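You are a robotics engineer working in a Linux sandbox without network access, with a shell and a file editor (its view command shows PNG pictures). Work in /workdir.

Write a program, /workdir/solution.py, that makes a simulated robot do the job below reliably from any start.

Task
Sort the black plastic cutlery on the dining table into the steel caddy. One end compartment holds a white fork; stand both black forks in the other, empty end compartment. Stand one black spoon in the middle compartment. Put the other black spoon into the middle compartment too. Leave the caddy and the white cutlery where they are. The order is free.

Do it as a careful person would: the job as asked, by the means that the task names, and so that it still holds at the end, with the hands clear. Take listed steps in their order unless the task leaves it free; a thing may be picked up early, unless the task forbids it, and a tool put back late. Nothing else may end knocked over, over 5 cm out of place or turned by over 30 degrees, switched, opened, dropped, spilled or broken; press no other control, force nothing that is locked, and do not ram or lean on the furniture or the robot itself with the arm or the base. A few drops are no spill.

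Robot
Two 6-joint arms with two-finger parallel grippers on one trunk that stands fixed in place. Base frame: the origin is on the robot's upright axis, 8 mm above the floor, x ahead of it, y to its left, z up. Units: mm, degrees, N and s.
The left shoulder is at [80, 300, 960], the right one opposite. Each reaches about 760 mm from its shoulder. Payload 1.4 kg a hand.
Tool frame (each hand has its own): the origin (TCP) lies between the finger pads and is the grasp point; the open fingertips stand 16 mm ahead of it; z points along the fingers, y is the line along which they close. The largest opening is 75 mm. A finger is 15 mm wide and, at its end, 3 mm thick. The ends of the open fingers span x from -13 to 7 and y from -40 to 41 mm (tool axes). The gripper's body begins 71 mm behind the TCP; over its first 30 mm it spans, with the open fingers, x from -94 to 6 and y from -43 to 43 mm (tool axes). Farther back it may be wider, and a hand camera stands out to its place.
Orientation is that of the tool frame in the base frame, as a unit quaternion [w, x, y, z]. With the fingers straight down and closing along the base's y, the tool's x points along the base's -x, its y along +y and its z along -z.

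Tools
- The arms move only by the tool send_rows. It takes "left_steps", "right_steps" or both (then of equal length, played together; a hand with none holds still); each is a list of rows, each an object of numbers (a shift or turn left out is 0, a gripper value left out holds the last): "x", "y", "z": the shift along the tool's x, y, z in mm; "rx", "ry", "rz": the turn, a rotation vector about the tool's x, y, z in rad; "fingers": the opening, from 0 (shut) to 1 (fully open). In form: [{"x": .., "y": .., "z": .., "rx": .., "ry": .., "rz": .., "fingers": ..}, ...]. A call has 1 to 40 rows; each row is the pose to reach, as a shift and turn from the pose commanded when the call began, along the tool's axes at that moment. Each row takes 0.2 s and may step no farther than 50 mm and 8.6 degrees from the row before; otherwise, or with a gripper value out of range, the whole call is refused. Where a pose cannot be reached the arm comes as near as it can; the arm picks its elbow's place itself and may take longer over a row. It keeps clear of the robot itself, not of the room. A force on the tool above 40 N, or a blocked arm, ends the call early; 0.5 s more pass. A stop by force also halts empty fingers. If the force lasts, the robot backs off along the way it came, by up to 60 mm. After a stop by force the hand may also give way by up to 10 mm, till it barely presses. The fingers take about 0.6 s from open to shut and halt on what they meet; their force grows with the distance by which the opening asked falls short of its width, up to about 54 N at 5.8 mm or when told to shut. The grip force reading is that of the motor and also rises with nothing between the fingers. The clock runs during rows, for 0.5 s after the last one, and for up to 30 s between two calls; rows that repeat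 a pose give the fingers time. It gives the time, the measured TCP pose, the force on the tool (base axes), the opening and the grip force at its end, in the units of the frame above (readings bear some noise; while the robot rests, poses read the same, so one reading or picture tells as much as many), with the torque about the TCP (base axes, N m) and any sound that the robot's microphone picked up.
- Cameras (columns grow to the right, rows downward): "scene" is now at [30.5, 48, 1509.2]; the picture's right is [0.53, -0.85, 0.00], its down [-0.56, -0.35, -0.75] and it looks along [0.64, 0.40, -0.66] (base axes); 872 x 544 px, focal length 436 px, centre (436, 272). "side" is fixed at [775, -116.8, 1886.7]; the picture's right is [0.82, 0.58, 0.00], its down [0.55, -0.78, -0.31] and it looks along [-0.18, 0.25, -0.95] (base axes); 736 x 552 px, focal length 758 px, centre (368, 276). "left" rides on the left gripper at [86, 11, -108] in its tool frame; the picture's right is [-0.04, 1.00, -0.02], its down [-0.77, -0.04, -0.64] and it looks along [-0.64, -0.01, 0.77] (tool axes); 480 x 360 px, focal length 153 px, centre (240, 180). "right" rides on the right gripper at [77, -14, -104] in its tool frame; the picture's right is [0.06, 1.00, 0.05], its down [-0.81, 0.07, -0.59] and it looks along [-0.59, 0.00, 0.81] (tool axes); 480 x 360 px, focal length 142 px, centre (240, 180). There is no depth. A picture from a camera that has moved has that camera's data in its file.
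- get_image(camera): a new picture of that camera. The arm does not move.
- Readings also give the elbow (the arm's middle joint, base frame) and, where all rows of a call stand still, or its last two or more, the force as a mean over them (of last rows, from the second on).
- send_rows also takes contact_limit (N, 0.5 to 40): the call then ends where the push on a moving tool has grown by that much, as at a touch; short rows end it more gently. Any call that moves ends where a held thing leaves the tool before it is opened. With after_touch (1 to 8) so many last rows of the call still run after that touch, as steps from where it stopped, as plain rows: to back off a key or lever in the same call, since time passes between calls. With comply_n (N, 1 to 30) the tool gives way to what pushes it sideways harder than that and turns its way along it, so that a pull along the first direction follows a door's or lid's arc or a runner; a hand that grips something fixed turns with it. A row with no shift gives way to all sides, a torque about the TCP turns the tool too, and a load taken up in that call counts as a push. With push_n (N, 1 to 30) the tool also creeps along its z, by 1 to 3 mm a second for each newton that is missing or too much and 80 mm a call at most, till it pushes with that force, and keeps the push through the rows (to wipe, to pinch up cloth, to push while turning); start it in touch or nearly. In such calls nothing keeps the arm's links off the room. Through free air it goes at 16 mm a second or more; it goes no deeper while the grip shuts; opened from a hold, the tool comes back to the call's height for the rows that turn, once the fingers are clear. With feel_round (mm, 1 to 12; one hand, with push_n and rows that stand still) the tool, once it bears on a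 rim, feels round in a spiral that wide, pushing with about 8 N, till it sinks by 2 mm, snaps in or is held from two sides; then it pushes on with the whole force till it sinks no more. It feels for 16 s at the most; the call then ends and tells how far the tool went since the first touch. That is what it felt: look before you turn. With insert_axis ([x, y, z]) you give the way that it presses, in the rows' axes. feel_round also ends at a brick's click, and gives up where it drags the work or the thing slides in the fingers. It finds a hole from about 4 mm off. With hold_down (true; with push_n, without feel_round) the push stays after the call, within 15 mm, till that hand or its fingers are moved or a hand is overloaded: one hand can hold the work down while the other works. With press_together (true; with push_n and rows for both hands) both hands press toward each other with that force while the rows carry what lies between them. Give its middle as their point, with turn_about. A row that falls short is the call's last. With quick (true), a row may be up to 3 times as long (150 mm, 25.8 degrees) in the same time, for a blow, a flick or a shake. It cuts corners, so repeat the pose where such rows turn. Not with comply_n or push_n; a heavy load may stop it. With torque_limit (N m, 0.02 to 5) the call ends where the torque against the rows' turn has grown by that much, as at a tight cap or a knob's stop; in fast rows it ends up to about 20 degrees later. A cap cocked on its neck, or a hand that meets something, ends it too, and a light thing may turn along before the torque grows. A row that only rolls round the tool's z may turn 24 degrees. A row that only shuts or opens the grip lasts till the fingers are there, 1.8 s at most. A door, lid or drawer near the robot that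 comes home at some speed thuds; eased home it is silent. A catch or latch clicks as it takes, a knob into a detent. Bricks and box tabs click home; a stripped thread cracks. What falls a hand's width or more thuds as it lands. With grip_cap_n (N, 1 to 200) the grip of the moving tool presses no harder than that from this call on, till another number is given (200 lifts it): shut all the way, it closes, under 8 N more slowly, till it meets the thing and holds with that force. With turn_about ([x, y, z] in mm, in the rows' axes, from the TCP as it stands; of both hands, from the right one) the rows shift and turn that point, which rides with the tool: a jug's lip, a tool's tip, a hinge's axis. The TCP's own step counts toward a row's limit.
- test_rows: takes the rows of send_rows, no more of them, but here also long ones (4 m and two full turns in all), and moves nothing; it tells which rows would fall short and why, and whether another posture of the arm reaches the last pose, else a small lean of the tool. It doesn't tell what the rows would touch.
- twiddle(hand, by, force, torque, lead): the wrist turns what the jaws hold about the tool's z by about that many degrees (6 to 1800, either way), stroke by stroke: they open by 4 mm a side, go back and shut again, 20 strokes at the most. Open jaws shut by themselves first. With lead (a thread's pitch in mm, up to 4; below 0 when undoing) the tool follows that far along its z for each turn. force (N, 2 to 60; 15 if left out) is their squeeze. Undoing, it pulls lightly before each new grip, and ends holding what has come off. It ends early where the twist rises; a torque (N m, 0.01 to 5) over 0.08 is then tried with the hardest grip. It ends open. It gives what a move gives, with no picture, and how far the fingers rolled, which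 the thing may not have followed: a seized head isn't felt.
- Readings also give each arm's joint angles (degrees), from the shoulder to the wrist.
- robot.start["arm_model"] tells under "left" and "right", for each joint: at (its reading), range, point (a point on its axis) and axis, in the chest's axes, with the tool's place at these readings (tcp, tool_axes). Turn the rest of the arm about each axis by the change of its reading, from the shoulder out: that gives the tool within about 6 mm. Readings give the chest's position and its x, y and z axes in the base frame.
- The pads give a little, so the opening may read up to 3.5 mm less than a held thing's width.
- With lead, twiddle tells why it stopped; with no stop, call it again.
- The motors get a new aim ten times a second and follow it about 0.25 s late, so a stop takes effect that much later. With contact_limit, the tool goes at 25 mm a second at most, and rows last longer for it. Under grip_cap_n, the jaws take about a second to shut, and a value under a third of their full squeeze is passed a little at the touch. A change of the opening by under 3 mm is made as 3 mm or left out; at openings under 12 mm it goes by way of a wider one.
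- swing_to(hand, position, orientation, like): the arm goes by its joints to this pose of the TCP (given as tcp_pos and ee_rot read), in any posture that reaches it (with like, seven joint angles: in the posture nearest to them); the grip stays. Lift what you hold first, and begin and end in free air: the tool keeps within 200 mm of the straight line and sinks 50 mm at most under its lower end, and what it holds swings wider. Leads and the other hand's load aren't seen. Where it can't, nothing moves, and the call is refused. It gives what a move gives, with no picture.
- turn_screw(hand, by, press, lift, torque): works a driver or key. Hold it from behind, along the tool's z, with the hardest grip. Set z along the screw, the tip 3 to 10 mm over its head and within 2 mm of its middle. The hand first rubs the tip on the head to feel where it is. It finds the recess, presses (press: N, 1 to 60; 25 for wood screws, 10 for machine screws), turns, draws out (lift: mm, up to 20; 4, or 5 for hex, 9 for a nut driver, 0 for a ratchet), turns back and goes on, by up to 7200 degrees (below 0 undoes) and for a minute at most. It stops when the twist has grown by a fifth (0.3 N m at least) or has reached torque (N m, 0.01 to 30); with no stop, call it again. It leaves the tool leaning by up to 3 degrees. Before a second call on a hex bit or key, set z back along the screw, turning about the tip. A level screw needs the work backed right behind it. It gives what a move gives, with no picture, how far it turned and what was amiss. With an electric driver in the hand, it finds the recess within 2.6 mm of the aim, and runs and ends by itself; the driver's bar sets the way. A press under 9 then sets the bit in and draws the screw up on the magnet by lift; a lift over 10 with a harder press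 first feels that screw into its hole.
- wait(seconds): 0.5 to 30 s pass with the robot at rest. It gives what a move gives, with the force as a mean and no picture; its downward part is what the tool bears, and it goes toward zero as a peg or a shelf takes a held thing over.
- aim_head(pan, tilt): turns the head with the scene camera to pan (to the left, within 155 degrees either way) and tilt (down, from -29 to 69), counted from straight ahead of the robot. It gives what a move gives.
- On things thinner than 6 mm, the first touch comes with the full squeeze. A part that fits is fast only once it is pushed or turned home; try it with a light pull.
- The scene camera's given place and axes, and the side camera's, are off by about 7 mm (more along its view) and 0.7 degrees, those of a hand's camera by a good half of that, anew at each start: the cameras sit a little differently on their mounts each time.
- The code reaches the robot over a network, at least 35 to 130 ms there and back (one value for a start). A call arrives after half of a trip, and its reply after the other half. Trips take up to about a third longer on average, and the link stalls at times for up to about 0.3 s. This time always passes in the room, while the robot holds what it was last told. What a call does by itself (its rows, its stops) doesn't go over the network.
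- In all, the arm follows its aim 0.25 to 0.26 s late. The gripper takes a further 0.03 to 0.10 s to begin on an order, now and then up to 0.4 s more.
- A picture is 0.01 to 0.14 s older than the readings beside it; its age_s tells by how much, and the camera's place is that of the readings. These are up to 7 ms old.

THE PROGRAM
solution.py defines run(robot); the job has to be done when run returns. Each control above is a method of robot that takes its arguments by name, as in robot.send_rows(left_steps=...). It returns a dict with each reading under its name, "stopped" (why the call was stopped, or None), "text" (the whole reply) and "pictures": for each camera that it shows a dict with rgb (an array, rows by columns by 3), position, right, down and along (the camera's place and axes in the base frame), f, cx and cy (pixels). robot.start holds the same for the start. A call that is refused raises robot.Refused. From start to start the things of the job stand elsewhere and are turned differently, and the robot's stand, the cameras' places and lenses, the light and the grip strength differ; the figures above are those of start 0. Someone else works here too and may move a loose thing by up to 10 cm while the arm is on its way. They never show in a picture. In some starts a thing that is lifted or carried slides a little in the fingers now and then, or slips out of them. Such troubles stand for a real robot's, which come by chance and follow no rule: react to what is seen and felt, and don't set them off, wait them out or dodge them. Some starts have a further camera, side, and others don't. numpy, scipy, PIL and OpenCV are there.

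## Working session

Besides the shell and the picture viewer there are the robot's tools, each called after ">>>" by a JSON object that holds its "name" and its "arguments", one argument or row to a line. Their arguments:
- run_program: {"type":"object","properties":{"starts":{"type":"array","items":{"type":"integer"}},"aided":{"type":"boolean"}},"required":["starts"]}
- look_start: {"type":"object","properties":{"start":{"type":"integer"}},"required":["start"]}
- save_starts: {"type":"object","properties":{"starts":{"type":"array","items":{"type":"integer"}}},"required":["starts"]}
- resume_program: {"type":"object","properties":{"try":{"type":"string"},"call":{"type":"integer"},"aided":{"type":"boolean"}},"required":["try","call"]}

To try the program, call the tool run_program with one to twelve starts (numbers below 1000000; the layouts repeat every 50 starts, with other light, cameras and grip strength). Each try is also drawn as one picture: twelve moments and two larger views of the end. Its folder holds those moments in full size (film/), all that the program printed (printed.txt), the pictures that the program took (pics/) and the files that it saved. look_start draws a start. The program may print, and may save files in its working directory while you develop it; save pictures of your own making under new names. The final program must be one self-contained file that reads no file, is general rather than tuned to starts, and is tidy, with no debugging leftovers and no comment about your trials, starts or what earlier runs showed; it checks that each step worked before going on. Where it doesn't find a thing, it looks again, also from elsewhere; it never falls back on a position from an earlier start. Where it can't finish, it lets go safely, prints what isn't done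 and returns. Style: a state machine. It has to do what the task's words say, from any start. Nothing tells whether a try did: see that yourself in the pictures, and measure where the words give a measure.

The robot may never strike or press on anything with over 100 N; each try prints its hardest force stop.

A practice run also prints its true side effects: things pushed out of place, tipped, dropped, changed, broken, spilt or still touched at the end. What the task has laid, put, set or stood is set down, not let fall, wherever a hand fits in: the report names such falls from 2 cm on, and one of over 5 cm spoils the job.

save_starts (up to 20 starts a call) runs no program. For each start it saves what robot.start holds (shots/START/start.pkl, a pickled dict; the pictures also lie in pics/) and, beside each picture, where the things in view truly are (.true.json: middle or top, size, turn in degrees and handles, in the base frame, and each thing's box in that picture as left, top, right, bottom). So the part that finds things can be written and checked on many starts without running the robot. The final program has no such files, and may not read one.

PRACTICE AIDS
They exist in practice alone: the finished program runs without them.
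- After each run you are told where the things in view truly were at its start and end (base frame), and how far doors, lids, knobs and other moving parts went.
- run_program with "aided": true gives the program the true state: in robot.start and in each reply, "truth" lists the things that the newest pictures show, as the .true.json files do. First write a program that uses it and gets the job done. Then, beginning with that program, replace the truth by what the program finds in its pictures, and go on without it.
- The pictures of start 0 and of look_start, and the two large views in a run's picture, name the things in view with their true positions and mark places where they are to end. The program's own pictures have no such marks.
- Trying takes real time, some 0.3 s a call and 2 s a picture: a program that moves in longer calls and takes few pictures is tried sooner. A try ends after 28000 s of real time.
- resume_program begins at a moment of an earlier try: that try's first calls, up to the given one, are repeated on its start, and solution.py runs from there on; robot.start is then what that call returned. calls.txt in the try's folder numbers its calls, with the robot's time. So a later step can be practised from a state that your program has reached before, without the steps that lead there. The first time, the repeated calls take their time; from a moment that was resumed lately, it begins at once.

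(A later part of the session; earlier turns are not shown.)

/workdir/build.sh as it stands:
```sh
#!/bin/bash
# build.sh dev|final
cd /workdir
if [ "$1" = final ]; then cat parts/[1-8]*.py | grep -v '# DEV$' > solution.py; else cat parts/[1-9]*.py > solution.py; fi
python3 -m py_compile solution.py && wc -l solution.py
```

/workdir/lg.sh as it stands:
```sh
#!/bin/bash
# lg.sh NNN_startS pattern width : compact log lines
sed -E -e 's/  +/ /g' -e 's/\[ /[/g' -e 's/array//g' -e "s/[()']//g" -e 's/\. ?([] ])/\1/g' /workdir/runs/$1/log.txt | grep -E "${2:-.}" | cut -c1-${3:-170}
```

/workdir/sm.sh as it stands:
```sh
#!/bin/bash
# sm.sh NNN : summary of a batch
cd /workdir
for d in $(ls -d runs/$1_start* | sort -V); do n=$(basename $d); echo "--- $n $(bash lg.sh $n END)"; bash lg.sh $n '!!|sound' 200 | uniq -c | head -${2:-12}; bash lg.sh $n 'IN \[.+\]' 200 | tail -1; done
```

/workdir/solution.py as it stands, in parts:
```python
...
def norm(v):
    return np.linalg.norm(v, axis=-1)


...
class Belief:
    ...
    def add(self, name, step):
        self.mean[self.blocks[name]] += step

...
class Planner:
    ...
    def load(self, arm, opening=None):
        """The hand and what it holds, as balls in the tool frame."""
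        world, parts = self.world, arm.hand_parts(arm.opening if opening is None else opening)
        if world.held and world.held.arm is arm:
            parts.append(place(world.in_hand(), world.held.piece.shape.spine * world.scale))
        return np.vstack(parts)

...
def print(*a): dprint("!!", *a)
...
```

View /workdir/tmp/a.png

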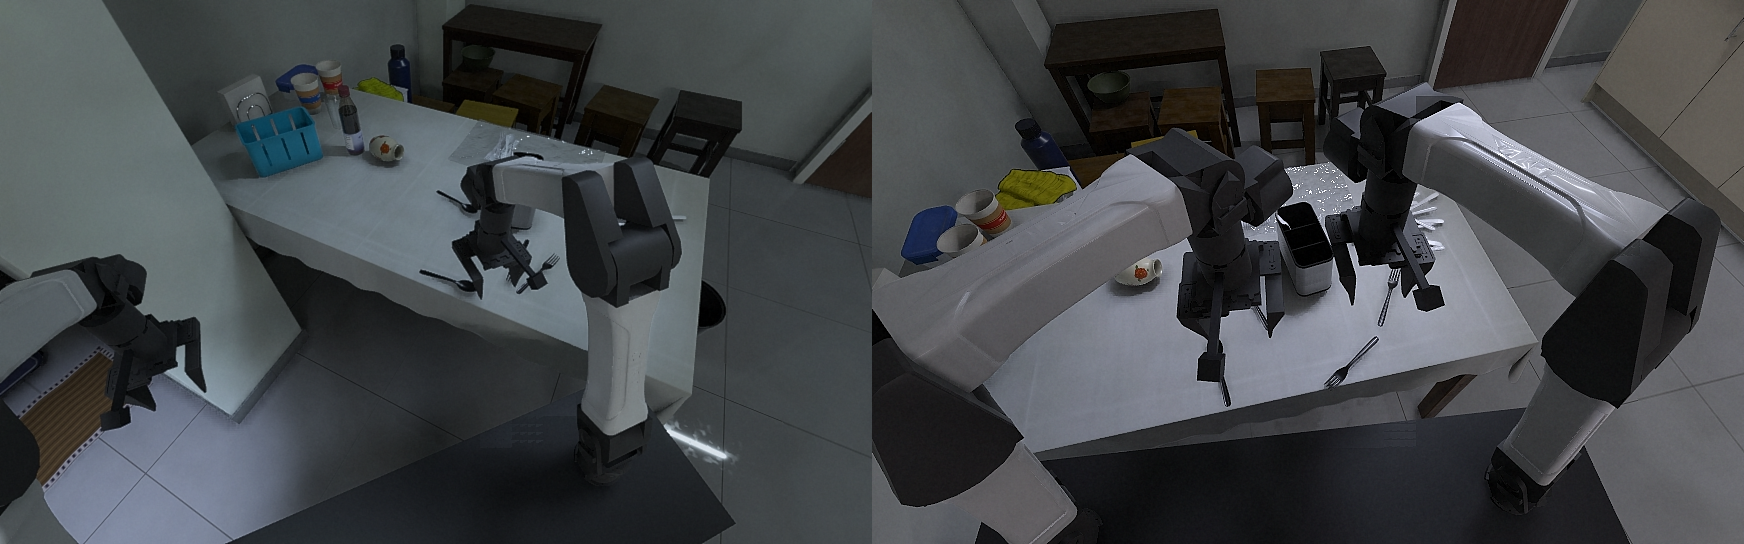

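>>> {"name": "run_program", "arguments": {
  "starts": [85,63,59,11,12,33,29,62],
  "aided": true
}}

```text
start 85: the program ran to its end; ended at 475 s after 259 calls; force stops 0; side effects: none; picture: runs/037_start85/film.png
truly, at the start (base frame, mm): plastic fork middle [403.0, 715.0, 811.0], turned -179.0 degrees; left caddy compartment top [171.0, 762.0, 815.0], turned 78.0 degrees; plastic fork middle [219.0, 578.0, 811.0], turned 124.0 degrees; plastic spoon middle [-17.0, 694.0, 811.0], turned 78.0 degrees; plastic spoon middle [91.0, 617.0, 811.0], turned 90.0 degrees; cutlery caddy middle [183.0, 821.0, 868.0], turned 78.0 degrees; plastic fork middle [174.0, 885.0, 895.0], turned 171.0 degrees; plastic spoon middle [379.0, 898.0, 811.0], turned -164.0 degrees; plastic fork middle [436.0, 824.0, 809.0], turned -171.0 degrees; plastic fork middle [430.0, 841.0, 816.0], turned 160.0 degrees; plastic fork middle [426.0, 854.0, 811.0], turned -177.0 degrees; plastic spoon middle [427.0, 887.0, 816.0], turned -153.0 degrees; plastic fork middle [464.0, 808.0, 811.0], turned -174.0 degrees; plastic spoon middle [466.0, 852.0, 816.0], turned 162.0 degrees; plastic spoon middle [418.0, 985.0, 811.0], turned -136.0 degrees; plastic fork middle [490.0, 893.0, 811.0], turned -166.0 degrees
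truly, at the end (base frame, mm): plastic fork middle [187.0, 734.0, 897.0], turned -86.0 degrees; left caddy compartment top [171.0, 762.0, 815.0], turned 78.0 degrees; plastic fork middle [144.0, 743.0, 897.0], turned -105.0 degrees; plastic spoon middle [203.0, 794.0, 894.0], turned -67.0 degrees; plastic spoon middle [156.0, 804.0, 894.0], turned -154.0 degrees

start 63: the program ran to its end; ended at 520 s after 306 calls; force stops 0; side effects: none; picture: runs/037_start63/film.png
truly, at the start (base frame, mm): plastic fork middle [453.0, -449.0, 791.0], turned -68.0 degrees; left caddy compartment top [634.0, -491.0, 794.0], turned -34.0 degrees; plastic fork middle [508.0, -428.0, 791.0], turned 134.0 degrees; plastic spoon middle [764.0, -370.0, 791.0], turned -155.0 degrees; middle caddy compartment top [681.0, -523.0, 794.0], turned -34.0 degrees; plastic spoon middle [516.0, -241.0, 791.0], turned -136.0 degrees; cutlery caddy middle [681.0, -523.0, 845.0], turned -34.0 degrees; plastic fork middle [443.0, -677.0, 791.0], turned 44.0 degrees; plastic fork middle [474.0, -673.0, 789.0], turned 47.0 degrees; plastic fork middle [489.0, -682.0, 796.0], turned 18.0 degrees; plastic fork middle [500.0, -690.0, 791.0], turned 40.0 degrees; plastic fork middle [740.0, -537.0, 870.0], turned 65.0 degrees; plastic spoon middle [468.0, -712.0, 795.0], turned 19.0 degrees; plastic spoon middle [519.0, -716.0, 795.0], turned 65.0 degrees; plastic spoon middle [562.0, -695.0, 791.0], turned 54.0 degrees
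truly, at the end (base frame, mm): plastic fork middle [629.0, -461.0, 871.0], turned 134.0 degrees; left caddy compartment top [634.0, -491.0, 794.0], turned -34.0 degrees; plastic fork middle [604.0, -495.0, 872.0], turned 154.0 degrees; plastic spoon middle [676.0, -494.0, 869.0], turned 116.0 degrees; middle caddy compartment top [681.0, -523.0, 794.0], turned -34.0 degrees; plastic spoon middle [656.0, -530.0, 867.0], turned 152.0 degrees

start 59: the program ran to its end; ended at 388 s after 227 calls; force stops 0; side effects: none; picture: runs/037_start59/film.png
truly, at the start (base frame, mm): plastic fork middle [363.0, -225.0, 742.0], turned -15.0 degrees; left caddy compartment top [530.0, -18.0, 746.0], turned -10.0 degrees; plastic fork middle [360.0, -79.0, 742.0], turned -4.0 degrees; plastic spoon middle [586.0, 106.0, 742.0], turned -142.0 degrees; middle caddy compartment top [587.0, -29.0, 746.0], turned -10.0 degrees; plastic spoon middle [374.0, 153.0, 742.0], turned 73.0 degrees; plastic fork middle [547.0, -301.0, 742.0], turned 88.0 degrees; plastic fork middle [565.0, -278.0, 740.0], turned 90.0 degrees; plastic fork middle [581.0, -274.0, 747.0], turned 62.0 degrees; plastic spoon middle [586.0, -308.0, 748.0], turned 63.0 degrees; plastic fork middle [594.0, -273.0, 742.0], turned 84.0 degrees; plastic spoon middle [623.0, -278.0, 746.0], turned 109.0 degrees; plastic fork middle [620.0, -335.0, 742.0], turned 95.0 degrees; plastic fork middle [644.0, -340.0, 745.0], turned 73.0 degrees; plastic spoon middle [639.0, -236.0, 742.0], turned 98.0 degrees; plastic fork middle [658.0, -326.0, 749.0], turned 46.0 degrees
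truly, at the end (base frame, mm): plastic fork middle [502.0, -36.0, 826.0], turned -180.0 degrees; left caddy compartment top [530.0, -18.0, 746.0], turned -10.0 degrees; plastic fork middle [511.0, 7.0, 826.0], turned 162.0 degrees; plastic spoon middle [564.0, -48.0, 821.0], turned 172.0 degrees; middle caddy compartment top [587.0, -29.0, 746.0], turned -10.0 degrees; plastic spoon middle [581.0, -9.0, 815.0], turned 164.0 degrees

start 11: the program ran to its end; ended at 322 s after 196 calls; force stops 0; side effects: none; picture: runs/037_start11/film.png
truly, at the start (base frame, mm): plastic fork middle [370.0, -167.0, 751.0], turned 133.0 degrees; left caddy compartment top [514.0, -24.0, 755.0], turned 5.0 degrees; plastic fork middle [371.0, -75.0, 751.0], turned -6.0 degrees; plastic spoon middle [480.0, 209.0, 751.0], turned 102.0 degrees; middle caddy compartment top [568.0, -19.0, 755.0], turned 5.0 degrees; plastic spoon middle [331.0, 146.0, 751.0], turned -83.0 degrees; plastic fork middle [515.0, -298.0, 751.0], turned 86.0 degrees; plastic fork middle [534.0, -275.0, 749.0], turned 88.0 degrees; plastic fork middle [550.0, -272.0, 756.0], turned 60.0 degrees; plastic spoon middle [554.0, -307.0, 755.0], turned 61.0 degrees; plastic fork middle [563.0, -271.0, 751.0], turned 82.0 degrees; plastic spoon middle [592.0, -277.0, 756.0], turned 107.0 degrees; plastic fork middle [588.0, -335.0, 751.0], turned 93.0 degrees; plastic fork middle [612.0, -341.0, 753.0], turned 71.0 degrees; plastic spoon middle [610.0, -235.0, 751.0], turned 96.0 degrees; plastic fork middle [628.0, -328.0, 758.0], turned 43.0 degrees
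truly, at the end (base frame, mm): plastic fork middle [494.0, -46.0, 830.0], turned -154.0 degrees; left caddy compartment top [514.0, -24.0, 755.0], turned 5.0 degrees; plastic fork middle [491.0, -5.0, 830.0], turned -177.0 degrees; plastic spoon middle [548.0, -1.0, 826.0], turned 150.0 degrees; middle caddy compartment top [568.0, -19.0, 755.0], turned 5.0 degrees; plastic spoon middle [550.0, -42.0, 827.0], turned -128.0 degrees

start 12: the program ran to its end; ended at 284 s after 165 calls; force stops 0; side effects: none; picture: runs/037_start12/film.png
truly, at the start (base frame, mm): plastic fork middle [347.0, -161.0, 711.0], turned 40.0 degrees; left caddy compartment top [479.0, 36.0, 715.0], turned -3.0 degrees; plastic fork middle [299.0, -40.0, 711.0], turned 15.0 degrees; plastic spoon middle [347.0, 175.0, 711.0], turned 78.0 degrees; middle caddy compartment top [532.0, 33.0, 715.0], turned -3.0 degrees; plastic spoon middle [255.0, 242.0, 711.0], turned -100.0 degrees; cutlery caddy middle [532.0, 33.0, 762.0], turned -3.0 degrees; plastic fork middle [586.0, 50.0, 785.0], turned 91.0 degrees; plastic fork middle [507.0, -229.0, 710.0], turned 93.0 degrees; plastic fork middle [491.0, -252.0, 711.0], turned 90.0 degrees; plastic fork middle [522.0, -224.0, 716.0], turned 65.0 degrees; plastic fork middle [535.0, -222.0, 711.0], turned 87.0 degrees; plastic spoon middle [529.0, -257.0, 716.0], turned 66.0 degrees; plastic spoon middle [563.0, -226.0, 716.0], turned 111.0 degrees; plastic spoon middle [576.0, -185.0, 711.0], turned 100.0 degrees
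truly, at the end (base frame, mm): plastic fork middle [460.0, 57.0, 786.0], turned 168.0 degrees; left caddy compartment top [479.0, 36.0, 715.0], turned -3.0 degrees; plastic fork middle [459.0, 14.0, 786.0], turned -169.0 degrees; plastic spoon middle [514.0, 54.0, 784.0], turned 146.0 degrees; middle caddy compartment top [532.0, 33.0, 715.0], turned -3.0 degrees; plastic spoon middle [511.0, 14.0, 784.0], turned -132.0 degrees

start 33: the program ran to its end; ended at 577 s after 351 calls; force stops 0; side effects: none; picture: runs/037_start33/film.png
truly, at the start (base frame, mm): plastic fork middle [679.0, 139.0, 794.0], turned 94.0 degrees; left caddy compartment top [689.0, 437.0, 798.0], turned 63.0 degrees; plastic fork middle [564.0, 250.0, 794.0], turned -175.0 degrees; plastic spoon middle [453.0, 577.0, 794.0], turned 168.0 degrees; middle caddy compartment top [717.0, 492.0, 798.0], turned 63.0 degrees; plastic spoon middle [384.0, 407.0, 794.0], turned -15.0 degrees; cutlery caddy middle [717.0, 492.0, 853.0], turned 63.0 degrees; plastic fork middle [725.0, 557.0, 880.0], turned 153.0 degrees
truly, at the end (base frame, mm): plastic fork middle [703.0, 409.0, 881.0], turned -119.0 degrees; left caddy compartment top [689.0, 436.0, 798.0], turned 63.0 degrees; plastic fork middle [651.0, 446.0, 883.0], turned 155.0 degrees; plastic spoon middle [723.0, 466.0, 878.0], turned -105.0 degrees; middle caddy compartment top [717.0, 491.0, 798.0], turned 63.0 degrees; plastic spoon middle [684.0, 481.0, 880.0], turned 170.0 degrees

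start 29: the program ran to its end; ended at 435 s after 266 calls; force stops 0; side effects: none; picture: runs/037_start29/film.png
truly, at the start (base frame, mm): plastic fork middle [572.0, -108.0, 789.0], turned 50.0 degrees; left caddy compartment top [763.0, 150.0, 793.0], turned 7.0 degrees; plastic fork middle [642.0, 96.0, 789.0], turned 39.0 degrees; plastic spoon middle [667.0, 403.0, 789.0], turned 166.0 degrees; middle caddy compartment top [824.0, 157.0, 793.0], turned 7.0 degrees; plastic spoon middle [569.0, 257.0, 789.0], turned -85.0 degrees
truly, at the end (base frame, mm): plastic fork middle [744.0, 123.0, 877.0], turned -170.0 degrees; left caddy compartment top [763.0, 150.0, 793.0], turned 7.0 degrees; plastic fork middle [737.0, 169.0, 876.0], turned 179.0 degrees; plastic spoon middle [806.0, 128.0, 872.0], turned -173.0 degrees; middle caddy compartment top [824.0, 157.0, 793.0], turned 7.0 degrees; plastic spoon middle [798.0, 179.0, 873.0], turned 151.0 degrees

start 62: the program ran to its end; ended at 273 s after 168 calls; force stops 0; side effects: none; picture: runs/037_start62/film.png
truly, at the start (base frame, mm): plastic fork middle [347.0, -161.0, 711.0], turned 40.0 degrees; left caddy compartment top [479.0, 36.0, 715.0], turned -3.0 degrees; plastic fork middle [299.0, -39.0, 711.0], turned 15.0 degrees; plastic spoon middle [347.0, 176.0, 711.0], turned 78.0 degrees; middle caddy compartment top [532.0, 34.0, 715.0], turned -3.0 degrees; plastic spoon middle [255.0, 242.0, 711.0], turned -100.0 degrees; cutlery caddy middle [532.0, 34.0, 762.0], turned -3.0 degrees; plastic fork middle [586.0, 50.0, 785.0], turned 91.0 degrees; plastic fork middle [491.0, -251.0, 711.0], turned 90.0 degrees; plastic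 fork middle [507.0, -228.0, 710.0], turned 93.0 degrees; plastic fork middle [522.0, -224.0, 716.0], turned 65.0 degrees; plastic fork middle [535.0, -222.0, 711.0], turned 87.0 degrees; plastic spoon middle [529.0, -257.0, 716.0], turned 66.0 degrees; plastic spoon middle [563.0, -226.0, 716.0], turned 111.0 degrees; plastic spoon middle [576.0, -184.0, 711.0], turned 100.0 degrees
truly, at the end (base frame, mm): plastic fork middle [460.0, 56.0, 786.0], turned 167.0 degrees; left caddy compartment top [479.0, 36.0, 715.0], turned -3.0 degrees; plastic fork middle [460.0, 13.0, 786.0], turned -159.0 degrees; plastic spoon middle [513.0, 55.0, 784.0], turned 132.0 degrees; middle caddy compartment top [532.0, 34.0, 715.0], turned -3.0 degrees; plastic spoon middle [513.0, 13.0, 784.0], turned -153.0 degrees
```

```bash
cd /workdir; bash sm.sh 037; grep -c leant runs/037_*/log.txt; grep -h leant runs/037_*/log.txt | cut -c1-260; ls runs/037_start85; cat runs/037_start85/printed.txt | head
```

```text
--- 037_start11 END cpu 58 grasps 5 setbacks 0
 IN [f, [-75., -24., 84], 96, 1, f, [-75., 17., 84], 95, 0, s, [-18., 16., 80], 97, 3, s, [-19., -25., 81], 93, 2]
--- 037_start12 END cpu 53 grasps 4 setbacks 0
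 IN [f, [-75., 22., 78], 98, 0, f, [-74., -21., 78], 98, 0, s, [-21., 21., 76], 95, 2, s, [-22., -19., 76], 94, 3]
--- 037_start29 END cpu 85 grasps 7 setbacks 0
 IN [f, [-83., -26., 95], 97, -1, f, [-85., 20., 94], 99, 0, s, [-21., -29., 90], 98, 1, s, [-23., 23., 91], 94, 2]
--- 037_start33 END cpu 113 grasps 10 setbacks 2
      1 !! lift: stopped in row 4 left hand: the held thing left the tool; the commanded pose is now the measured one
      1 !! lift: stopped in row 5 left hand: the held thing left the tool; the commanded pose is now the measured one
 IN [f, [-83., -22., 90], 103, -1, f, [-73., 41., 92], 93, 1, s, [-23., -14., 87], 100, 2, s, [-27., 27., 89], 91, 3]
--- 037_start59 END cpu 73 grasps 6 setbacks 0
 IN [f, [-81., -23., 91], 96, 0, f, [-80., 21., 91], 97, 0, s, [-18., -23., 86], 100, 0, s, [-8., 18., 80], 113, -7]
--- 037_start62 END cpu 53 grasps 4 setbacks 0
 IN [f, [-76., 20., 79], 99, 0, f, [-74., -23., 79], 98, 0, s, [-23., 21., 77], 94, 3, s, [-21., -21., 77], 96, 2]
--- 037_start63 END cpu 93 grasps 10 setbacks 2
      1 !! approach: the piece is not where it was
      1 !! lift: stopped in row 4 right hand: the held thing left the tool; the commanded pose is now the measured one
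 IN [f, [-78., 23., 87], 99, 0, f, [-80., -19., 88], 97, 0, s, [-21., 22., 85], 94, 1, s, [-17., -19., 83], 101, 0]
--- 037_start85 END cpu 94 grasps 6 setbacks 0
 IN [f, [-80., -16., 93], 96, 0, f, [-80., 28., 93], 95, 0, s, [-18., -20., 90], 94, 2, s, [-18., 29., 90], 94, 2]
runs/037_start11/log.txt:0
runs/037_start12/log.txt:0
runs/037_start29/log.txt:0
runs/037_start33/log.txt:0
runs/037_start59/log.txt:0
runs/037_start62/log.txt:0
runs/037_start63/log.txt:0
runs/037_start85/log.txt:0
calls.txt
film
film.png
fit
log.txt
pics
printed.txt
solution.py
start.pkl
```

```bash
cd /workdir; grep -l leant runs/*/*.txt; grep -h "left the tool" runs/0[23]*/log.txt runs/034*/printed.txt | grep -E '^(!! )?[a-z_]+:' | sed 's/!! //' | cut -d: -f1 | sort | uniq -c; bash build.sh final; awk 'length>120' solution.py; python3 -m pyflakes solution.py 2>&1 | head
```

```text
runs/021_start11/log.txt
runs/021_start12/log.txt
runs/030_start63/log.txt
runs/036_start85/log.txt
      5 carry
      2 grasp
      3 lay_down
      9 lift
      2 lower
1573 solution.py
python3.13: No module named pyflakes
```

View /workdir/runs/037_start59/film.png

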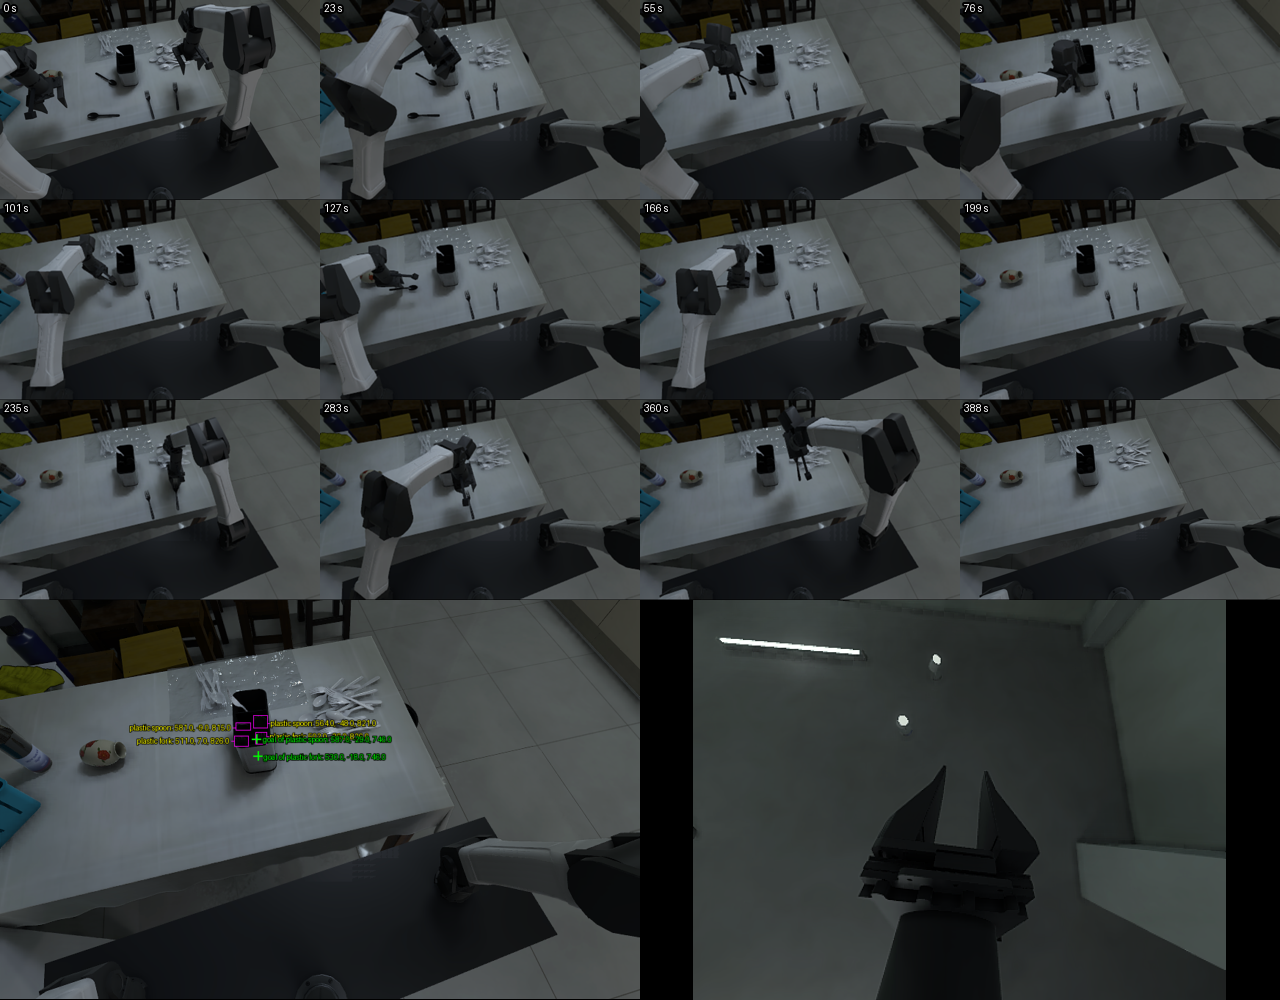

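>>> {"name": "run_program", "arguments": {
  "starts": [40,41,42,43,44,45,46,47,48,49],
  "aided": false
}}

```text
start 40: the program ran to its end; ended at 298 s after 174 calls; force stops 0; side effects: none; picture: runs/038_start40/film.png
truly, at the start (base frame, mm): plastic fork middle [454.0, -199.0, 722.0], turned -110.0 degrees; left caddy compartment top [545.0, -39.0, 725.0], turned -18.0 degrees; plastic fork middle [367.0, -159.0, 722.0], turned 100.0 degrees; plastic spoon middle [436.0, 156.0, 722.0], turned -107.0 degrees; middle caddy compartment top [596.0, -55.0, 725.0], turned -18.0 degrees; plastic spoon middle [355.0, 75.0, 722.0], turned 102.0 degrees; cutlery caddy middle [596.0, -55.0, 773.0], turned -18.0 degrees; plastic fork middle [577.0, -317.0, 722.0], turned 92.0 degrees; plastic fork middle [593.0, -293.0, 720.0], turned 95.0 degrees; plastic fork middle [654.0, -54.0, 797.0], turned 75.0 degrees
truly, at the end (base frame, mm): plastic fork middle [531.0, -13.0, 799.0], turned 163.0 degrees; left caddy compartment top [545.0, -39.0, 725.0], turned -18.0 degrees; plastic fork middle [526.0, -67.0, 799.0], turned -113.0 degrees; plastic spoon middle [571.0, -70.0, 795.0], turned -173.0 degrees; middle caddy compartment top [595.0, -55.0, 725.0], turned -18.0 degrees; plastic spoon middle [583.0, -31.0, 796.0], turned 139.0 degrees
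approach: the piece is not where it was

start 41: the program ran to its end; ended at 332 s after 194 calls; force stops 0; side effects: none; picture: runs/038_start41/film.png
truly, at the start (base frame, mm): plastic fork middle [415.0, -260.0, 737.0], turned 123.0 degrees; left caddy compartment top [495.0, -67.0, 741.0], turned 4.0 degrees; plastic fork middle [302.0, -56.0, 737.0], turned 22.0 degrees; plastic spoon middle [404.0, 158.0, 737.0], turned 44.0 degrees; middle caddy compartment top [548.0, -64.0, 741.0], turned 4.0 degrees; plastic spoon middle [276.0, 110.0, 737.0], turned -104.0 degrees; lid middle [647.0, 454.0, 918.0], turned 14.0 degrees; plastic fork middle [497.0, -335.0, 737.0], turned 87.0 degrees; plastic fork middle [515.0, -312.0, 736.0], turned 90.0 degrees; small flowered vase middle [634.0, 336.0, 766.0], turned -15.0 degrees; plastic fork middle [531.0, -309.0, 742.0], turned 61.0 degrees; plastic spoon middle [536.0, -343.0, 742.0], turned 62.0 degrees; soy sauce bottle middle [647.0, 454.0, 827.0], turned 14.0 degrees; plastic fork middle [570.0, -370.0, 737.0], turned 94.0 degrees; plastic fork middle [544.0, -307.0, 737.0], turned 83.0 degrees
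truly, at the end (base frame, mm): plastic fork middle [476.0, -87.0, 813.0], turned -164.0 degrees; plastic fork middle [474.0, -48.0, 814.0], turned -174.0 degrees; plastic spoon middle [530.0, -86.0, 810.0], turned -140.0 degrees; plastic spoon middle [527.0, -44.0, 810.0], turned 148.0 degrees
carry: stopped in row 11 (right hand): the held thing left the tool; the commanded pose is now the measured one

start 42: the program ran to its end; ended at 330 s after 204 calls; force stops 0; side effects: none; picture: runs/038_start42/film.png
truly, at the start (base frame, mm): plastic fork middle [385.0, -226.0, 704.0], turned 67.0 degrees; left caddy compartment top [541.0, -31.0, 708.0], turned -1.0 degrees; plastic fork middle [379.0, -36.0, 704.0], turned 180.0 degrees; plastic spoon middle [505.0, 147.0, 704.0], turned 108.0 degrees; middle caddy compartment top [598.0, -32.0, 708.0], turned -1.0 degrees; plastic spoon middle [392.0, 173.0, 704.0], turned 68.0 degrees; cutlery caddy middle [598.0, -32.0, 760.0], turned -1.0 degrees; plastic fork middle [556.0, -296.0, 704.0], turned 91.0 degrees; plastic fork middle [572.0, -273.0, 702.0], turned 93.0 degrees; plastic fork middle [586.0, -268.0, 709.0], turned 65.0 degrees; plastic spoon middle [594.0, -301.0, 710.0], turned 66.0 degrees; plastic fork middle [599.0, -266.0, 704.0], turned 88.0 degrees
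truly, at the end (base frame, mm): plastic fork middle [519.0, -7.0, 787.0], turned 175.0 degrees; left caddy compartment top [541.0, -31.0, 708.0], turned -1.0 degrees; plastic fork middle [517.0, -52.0, 787.0], turned -170.0 degrees; plastic spoon middle [579.0, -55.0, 783.0], turned -167.0 degrees; middle caddy compartment top [598.0, -32.0, 708.0], turned -1.0 degrees; plastic spoon middle [578.0, -10.0, 784.0], turned 164.0 degrees

start 43: the program ran to its end; ended at 685 s after 372 calls; force stops 0; side effects: none; picture: runs/038_start43/film.png
truly, at the start (base frame, mm): plastic fork middle [391.0, -55.0, 725.0], turned -178.0 degrees; left caddy compartment top [552.0, 47.0, 728.0], turned 25.0 degrees; plastic fork middle [404.0, 25.0, 725.0], turned 9.0 degrees; plastic spoon middle [404.0, 288.0, 725.0], turned -135.0 degrees; middle caddy compartment top [600.0, 70.0, 728.0], turned 25.0 degrees; plastic spoon middle [333.0, 173.0, 725.0], turned 168.0 degrees; plastic fork middle [641.0, 112.0, 800.0], turned 120.0 degrees; cutlery caddy middle [600.0, 70.0, 776.0], turned 25.0 degrees
truly, at the end (base frame, mm): plastic fork middle [554.0, 74.0, 801.0], turned 54.0 degrees; left caddy compartment top [552.0, 47.0, 728.0], turned 25.0 degrees; plastic fork middle [547.0, 25.0, 802.0], turned -145.0 degrees; plastic spoon middle [586.0, 80.0, 792.0], turned -153.0 degrees; middle caddy compartment top [600.0, 69.0, 728.0], turned 25.0 degrees; plastic spoon middle [591.0, 42.0, 799.0], turned -139.0 degrees
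approach: the piece is not where it was
carry: stopped in row 10 (left hand): the held thing left the tool; the commanded pose is now the measured one
carry: stopped in row 7 (left hand): the held thing left the tool; the commanded pose is now the measured one
lift: the fingers have no hold of the fork
lay_down: stopped in row 20 (left hand): the held thing left the tool; the commanded pose is now the measured one

start 44: the program ran to its end; ended at 457 s after 260 calls; force stops 0; side effects: none; picture: runs/038_start44/film.png
truly, at the start (base frame, mm): plastic fork middle [693.0, 224.0, 827.0], turned 82.0 degrees; left caddy compartment top [607.0, 505.0, 831.0], turned 36.0 degrees; plastic fork middle [556.0, 245.0, 827.0], turned 43.0 degrees; plastic spoon middle [433.0, 634.0, 827.0], turned 176.0 degrees; middle caddy compartment top [657.0, 542.0, 831.0], turned 36.0 degrees; plastic spoon middle [486.0, 310.0, 827.0], turned -122.0 degrees; cutlery caddy middle [657.0, 542.0, 887.0], turned 36.0 degrees; plastic fork middle [694.0, 597.0, 915.0], turned 128.0 degrees
truly, at the end (base frame, mm): plastic fork middle [600.0, 471.0, 917.0], turned -136.0 degrees; left caddy compartment top [607.0, 505.0, 831.0], turned 36.0 degrees; plastic fork middle [572.0, 508.0, 917.0], turned -151.0 degrees; plastic spoon middle [623.0, 548.0, 914.0], turned 173.0 degrees; middle caddy compartment top [657.0, 542.0, 831.0], turned 36.0 degrees; plastic spoon middle [651.0, 510.0, 914.0], turned -102.0 degrees

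start 45: the program ran to its end; ended at 355 s after 219 calls; force stops 0; side effects: none; picture: runs/038_start45/film.png
truly, at the start (base frame, mm): plastic fork middle [380.0, -161.0, 710.0], turned -168.0 degrees; left caddy compartment top [489.0, -9.0, 713.0], turned -11.0 degrees; plastic fork middle [320.0, -3.0, 710.0], turned 48.0 degrees; plastic spoon middle [398.0, 162.0, 710.0], turned 119.0 degrees; middle caddy compartment top [540.0, -19.0, 713.0], turned -11.0 degrees; plastic spoon middle [281.0, 158.0, 710.0], turned -73.0 degrees; plastic fork middle [476.0, -301.0, 710.0], turned 85.0 degrees; cutlery caddy middle [540.0, -19.0, 759.0], turned -11.0 degrees; plastic fork middle [597.0, -10.0, 783.0], turned 84.0 degrees; plastic fork middle [494.0, -280.0, 708.0], turned 88.0 degrees; plastic spoon middle [513.0, -310.0, 714.0], turned 61.0 degrees; plastic fork middle [509.0, -277.0, 714.0], turned 60.0 degrees; plastic fork middle [545.0, -337.0, 710.0], turned 93.0 degrees; plastic fork middle [522.0, -276.0, 710.0], turned 82.0 degrees; plastic fork middle [569.0, -343.0, 712.0], turned 70.0 degrees; plastic spoon middle [550.0, -282.0, 714.0], turned 106.0 degrees
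truly, at the end (base frame, mm): plastic fork middle [474.0, 14.0, 784.0], turned 156.0 degrees; left caddy compartment top [489.0, -9.0, 713.0], turned -11.0 degrees; plastic fork middle [466.0, -26.0, 784.0], turned -177.0 degrees; plastic spoon middle [518.0, -34.0, 781.0], turned -167.0 degrees; middle caddy compartment top [540.0, -19.0, 713.0], turned -11.0 degrees; plastic spoon middle [524.0, 3.0, 781.0], turned 101.0 degrees
lift: stopped in row 4 (left hand): the held thing left the tool; the commanded pose is now the measured one

start 46: the program ran to its end; ended at 465 s after 282 calls; force stops 0; side effects: none; picture: runs/038_start46/film.png
truly, at the start (base frame, mm): plastic fork middle [620.0, 66.0, 793.0], turned -75.0 degrees; left caddy compartment top [718.0, 215.0, 797.0], turned 8.0 degrees; plastic fork middle [532.0, 196.0, 793.0], turned -168.0 degrees; plastic spoon middle [749.0, 397.0, 793.0], turned 109.0 degrees; middle caddy compartment top [779.0, 223.0, 797.0], turned 8.0 degrees; plastic spoon middle [591.0, 293.0, 793.0], turned -30.0 degrees; cutlery caddy middle [779.0, 223.0, 853.0], turned 8.0 degrees; plastic fork middle [836.0, 254.0, 880.0], turned 99.0 degrees
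truly, at the end (base frame, mm): plastic fork middle [697.0, 189.0, 883.0], turned -178.0 degrees; left caddy compartment top [718.0, 215.0, 797.0], turned 8.0 degrees; plastic fork middle [703.0, 233.0, 874.0], turned 178.0 degrees; plastic spoon middle [753.0, 244.0, 879.0], turned 132.0 degrees; middle caddy compartment top [779.0, 223.0, 797.0], turned 8.0 degrees; plastic spoon middle [762.0, 195.0, 879.0], turned -159.0 degrees
approach: the piece is not where it was

start 47: the program ran to its end; ended at 273 s after 168 calls; force stops 0; side effects: none; picture: runs/038_start47/film.png
truly, at the start (base frame, mm): plastic fork middle [370.0, -165.0, 731.0], turned -75.0 degrees; left caddy compartment top [492.0, 19.0, 735.0], turned 2.0 degrees; plastic fork middle [412.0, 19.0, 731.0], turned -112.0 degrees; plastic spoon middle [455.0, 215.0, 731.0], turned 94.0 degrees; middle caddy compartment top [552.0, 21.0, 735.0], turned 2.0 degrees; plastic spoon middle [314.0, 268.0, 731.0], turned -15.0 degrees; plastic fork middle [521.0, -257.0, 731.0], turned 94.0 degrees; plastic fork middle [537.0, -232.0, 729.0], turned 96.0 degrees; plastic fork middle [552.0, -227.0, 737.0], turned 68.0 degrees; plastic spoon middle [561.0, -260.0, 737.0], turned 69.0 degrees; plastic fork middle [565.0, -224.0, 731.0], turned 91.0 degrees; small flowered vase middle [573.0, 432.0, 759.0], turned -8.0 degrees; plastic fork middle [598.0, -283.0, 731.0], turned 102.0 degrees; plastic spoon middle [595.0, -226.0, 736.0], turned 115.0 degrees; plastic fork middle [623.0, -286.0, 735.0], turned 79.0 degrees; plastic fork middle [636.0, -270.0, 739.0], turned 52.0 degrees
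truly, at the end (base frame, mm): plastic fork middle [468.0, -3.0, 818.0], turned -175.0 degrees; left caddy compartment top [492.0, 19.0, 735.0], turned 2.0 degrees; plastic fork middle [467.0, 41.0, 818.0], turned 150.0 degrees; plastic spoon middle [530.0, -5.0, 814.0], turned -146.0 degrees; middle caddy compartment top [552.0, 21.0, 735.0], turned 2.0 degrees; plastic spoon middle [529.0, 44.0, 814.0], turned 141.0 degrees

start 48: the program ran to its end; ended at 298 s after 171 calls; force stops 0; side effects: none; picture: runs/038_start48/film.png
truly, at the start (base frame, mm): plastic fork middle [426.0, -102.0, 743.0], turned 132.0 degrees; left caddy compartment top [547.0, 70.0, 746.0], turned 7.0 degrees; plastic fork middle [373.0, -6.0, 743.0], turned 11.0 degrees; plastic spoon middle [495.0, 270.0, 743.0], turned -105.0 degrees; middle caddy compartment top [601.0, 77.0, 746.0], turned 7.0 degrees; plastic spoon middle [329.0, 110.0, 743.0], turned -23.0 degrees; plastic fork middle [595.0, -181.0, 743.0], turned 98.0 degrees; plastic fork middle [608.0, -155.0, 741.0], turned 101.0 degrees; plastic fork middle [623.0, -148.0, 748.0], turned 73.0 degrees; plastic spoon middle [635.0, -180.0, 747.0], turned 74.0 degrees; small flowered vase middle [593.0, 505.0, 771.0], turned -4.0 degrees; plastic fork middle [635.0, -144.0, 743.0], turned 95.0 degrees; cutlery caddy middle [601.0, 77.0, 795.0], turned 7.0 degrees; plastic fork middle [673.0, -200.0, 743.0], turned 106.0 degrees; plastic fork middle [653.0, 104.0, 819.0], turned 100.0 degrees; plastic spoon middle [665.0, -144.0, 747.0], turned 120.0 degrees
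truly, at the end (base frame, mm): plastic fork middle [522.0, 87.0, 821.0], turned -178.0 degrees; plastic fork middle [527.0, 48.0, 822.0], turned -163.0 degrees; plastic spoon middle [578.0, 97.0, 818.0], turned 142.0 degrees; plastic spoon middle [583.0, 53.0, 818.0], turned -117.0 degrees
approach: the piece is not where it was

start 49: the program ran to its end; ended at 515 s after 296 calls; force stops 0; side effects: none; picture: runs/038_start49/film.png
truly, at the start (base frame, mm): plastic fork middle [342.0, -187.0, 729.0], turned -168.0 degrees; left caddy compartment top [488.0, -34.0, 732.0], turned -10.0 degrees; plastic fork middle [281.0, -57.0, 729.0], turned -180.0 degrees; plastic spoon middle [400.0, 97.0, 729.0], turned -165.0 degrees; middle caddy compartment top [539.0, -44.0, 732.0], turned -10.0 degrees; plastic spoon middle [359.0, 200.0, 729.0], turned -155.0 degrees; cutlery caddy middle [539.0, -44.0, 779.0], turned -10.0 degrees; plastic fork middle [596.0, -33.0, 803.0], turned 86.0 degrees; plastic fork middle [523.0, -268.0, 727.0], turned 97.0 degrees; plastic fork middle [508.0, -293.0, 729.0], turned 94.0 degrees; plastic fork middle [538.0, -263.0, 734.0], turned 69.0 degrees; plastic fork middle [551.0, -259.0, 729.0], turned 91.0 degrees; plastic spoon middle [548.0, -295.0, 733.0], turned 70.0 degrees; plastic spoon middle [580.0, -261.0, 733.0], turned 115.0 degrees
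truly, at the end (base frame, mm): plastic fork middle [471.0, -11.0, 804.0], turned 165.0 degrees; left caddy compartment top [488.0, -34.0, 732.0], turned -10.0 degrees; plastic fork middle [464.0, -51.0, 805.0], turned -158.0 degrees; plastic spoon middle [518.0, -58.0, 801.0], turned -140.0 degrees; middle caddy compartment top [539.0, -43.0, 732.0], turned -10.0 degrees; plastic spoon middle [525.0, -19.0, 801.0], turned 143.0 degrees
approach: the piece is not where it was
lift: stopped in row 4 (left hand): the held thing left the tool; the commanded pose is now the measured one
```

```bash
cd /workdir; cp solution.py old/final_038.py; cp -r parts old/p38; cat > tmp/chk.py <<'E'
import numpy as np
D={40:((545,-39,725),(595,-55,725),-18,[(531,-13,799),(526,-67,799),(571,-70,795),(583,-31,796)]),
41:((495,-67,741),(548,-64,741),4,[(476,-87,813),(474,-48,814),(530,-86,810),(527,-44,810)]),
42:((541,-31,708),(598,-32,708),-1,[(519,-7,787),(517,-52,787),(579,-55,783),(578,-10,784)]),
43:((552,47,728),(600,69,728),25,[(554,74,801),(547,25,802),(586,80,792),(591,42,799)]),
44:((607,505,831),(657,542,831),36,[(600,471,917),(572,508,917),(623,548,914),(651,510,914)]),
45:((489,-9,713),(540,-19,713),-11,[(474,14,784),(466,-26,784),(518,-34,781),(524,3,781)]),
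46:((718,215,797),(779,223,797),8,[(697,189,883),(703,233,874),(753,244,879),(762,195,879)]),
47:((492,19,735),(552,21,735),2,[(468,-3,818),(467,41,818),(530,-5,814),(529,44,814)]),
48:((547,70,746),(601,77,746),7,[(522,87,821),(527,48,822),(578,97,818),(583,53,818)]),
49:((488,-34,732),(539,-43,732),-10,[(471,-11,804),(464,-51,805),(518,-58,801),(525,-19,801)])}
for s,(l,m,y,P) in D.items():
    sc=np.linalg.norm(np.subtract(l,m))/57.5;c,n=np.cos(np.radians(y)),np.sin(np.radians(y));R=np.array([[c,n,0],[-n,c,0],[0,0,1]])
    print(s,round(sc,2),[tuple(int(round(v)) for v in R@np.subtract(p,l if i<2 else m)/sc) for i,p in enumerate(P)])
E
python3 tmp/chk.py; python3 - <<'E'
import cv2,glob,json,numpy as np,sys
sys.path.insert(0,'tmp'); 
import io,contextlib
with contextlib.redirect_stdout(io.StringIO()): from chk import D
rows=[]
for s in D:
    f=sorted(glob.glob(f'runs/038_start{s}/pics/*scene.png'))[-1]; j=json.load(open(f[:-3]+'json'))
    im=cv2.imread(f); p=np.add(D[s][1],[0,0,80])-j['position']; u=j['cx']+j['f']*(p@j['right'])/(p@j['along']); v=j['cy']+j['f']*(p@j['down'])/(p@j['along'])
    a=cv2.resize(cv2.getRectSubPix(im,(150,150),(u,v)),(340,340),interpolation=cv2.INTER_CUBIC)
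    h=sorted(glob.glob(f'runs/038_start{s}/pics/*left.png')+glob.glob(f'runs/038_start{s}/pics/*right.png'))[-1]
    b=cv2.resize(cv2.getRectSubPix(cv2.imread(h),(170,170),(240,170)),(340,340),interpolation=cv2.INTER_CUBIC)
    t=np.vstack([(np.clip(x/np.percentile(x,98),0,1)**.55*255).astype(np.uint8) for x in (a,b)]); cv2.putText(t,str(s),(5,25),0,.8,(0,0,255),2); rows.append(t)
cv2.imwrite('tmp/ends.png',np.vstack([np.hstack(rows[:5]),np.hstack(rows[5:])]))
E
grep -l -i "leant" runs/038*/*.txt; head -3 runs/038_start43/calls.txt
```

```text
40 0.91 [(-23, 22, 81), (-10, -36, 81), (-20, -24, 77), (-21, 21, 78)]
41 0.92 [(-22, -20, 78), (-21, 22, 79), (-21, -22, 75), (-21, 23, 75)]
42 0.99 [(-23, 24, 80), (-24, -22, 80), (-19, -24, 76), (-21, 22, 77)]
43 0.92 [(14, 26, 79), (-15, -19, 81), (-9, 17, 70), (-21, -23, 77)]
44 1.08 [(-24, -22, 79), (-25, 21, 79), (-22, 23, 77), (-22, -21, 77)]
45 0.9 [(-21, 22, 79), (-21, -23, 79), (-21, -21, 75), (-22, 21, 75)]
46 1.07 [(-23, -21, 80), (-12, 19, 72), (-21, 23, 77), (-19, -24, 77)]
47 1.04 [(-24, -20, 79), (-23, 22, 79), (-22, -24, 76), (-21, 23, 76)]
48 0.95 [(-24, 21, 79), (-24, -20, 80), (-22, 24, 76), (-22, -23, 76)]
49 0.9 [(-23, 22, 80), (-23, -23, 81), (-20, -20, 77), (-20, 24, 77)]
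1 4.6 s send_rows
2 9.4 s send_rows
3 9.4 s get_image
```

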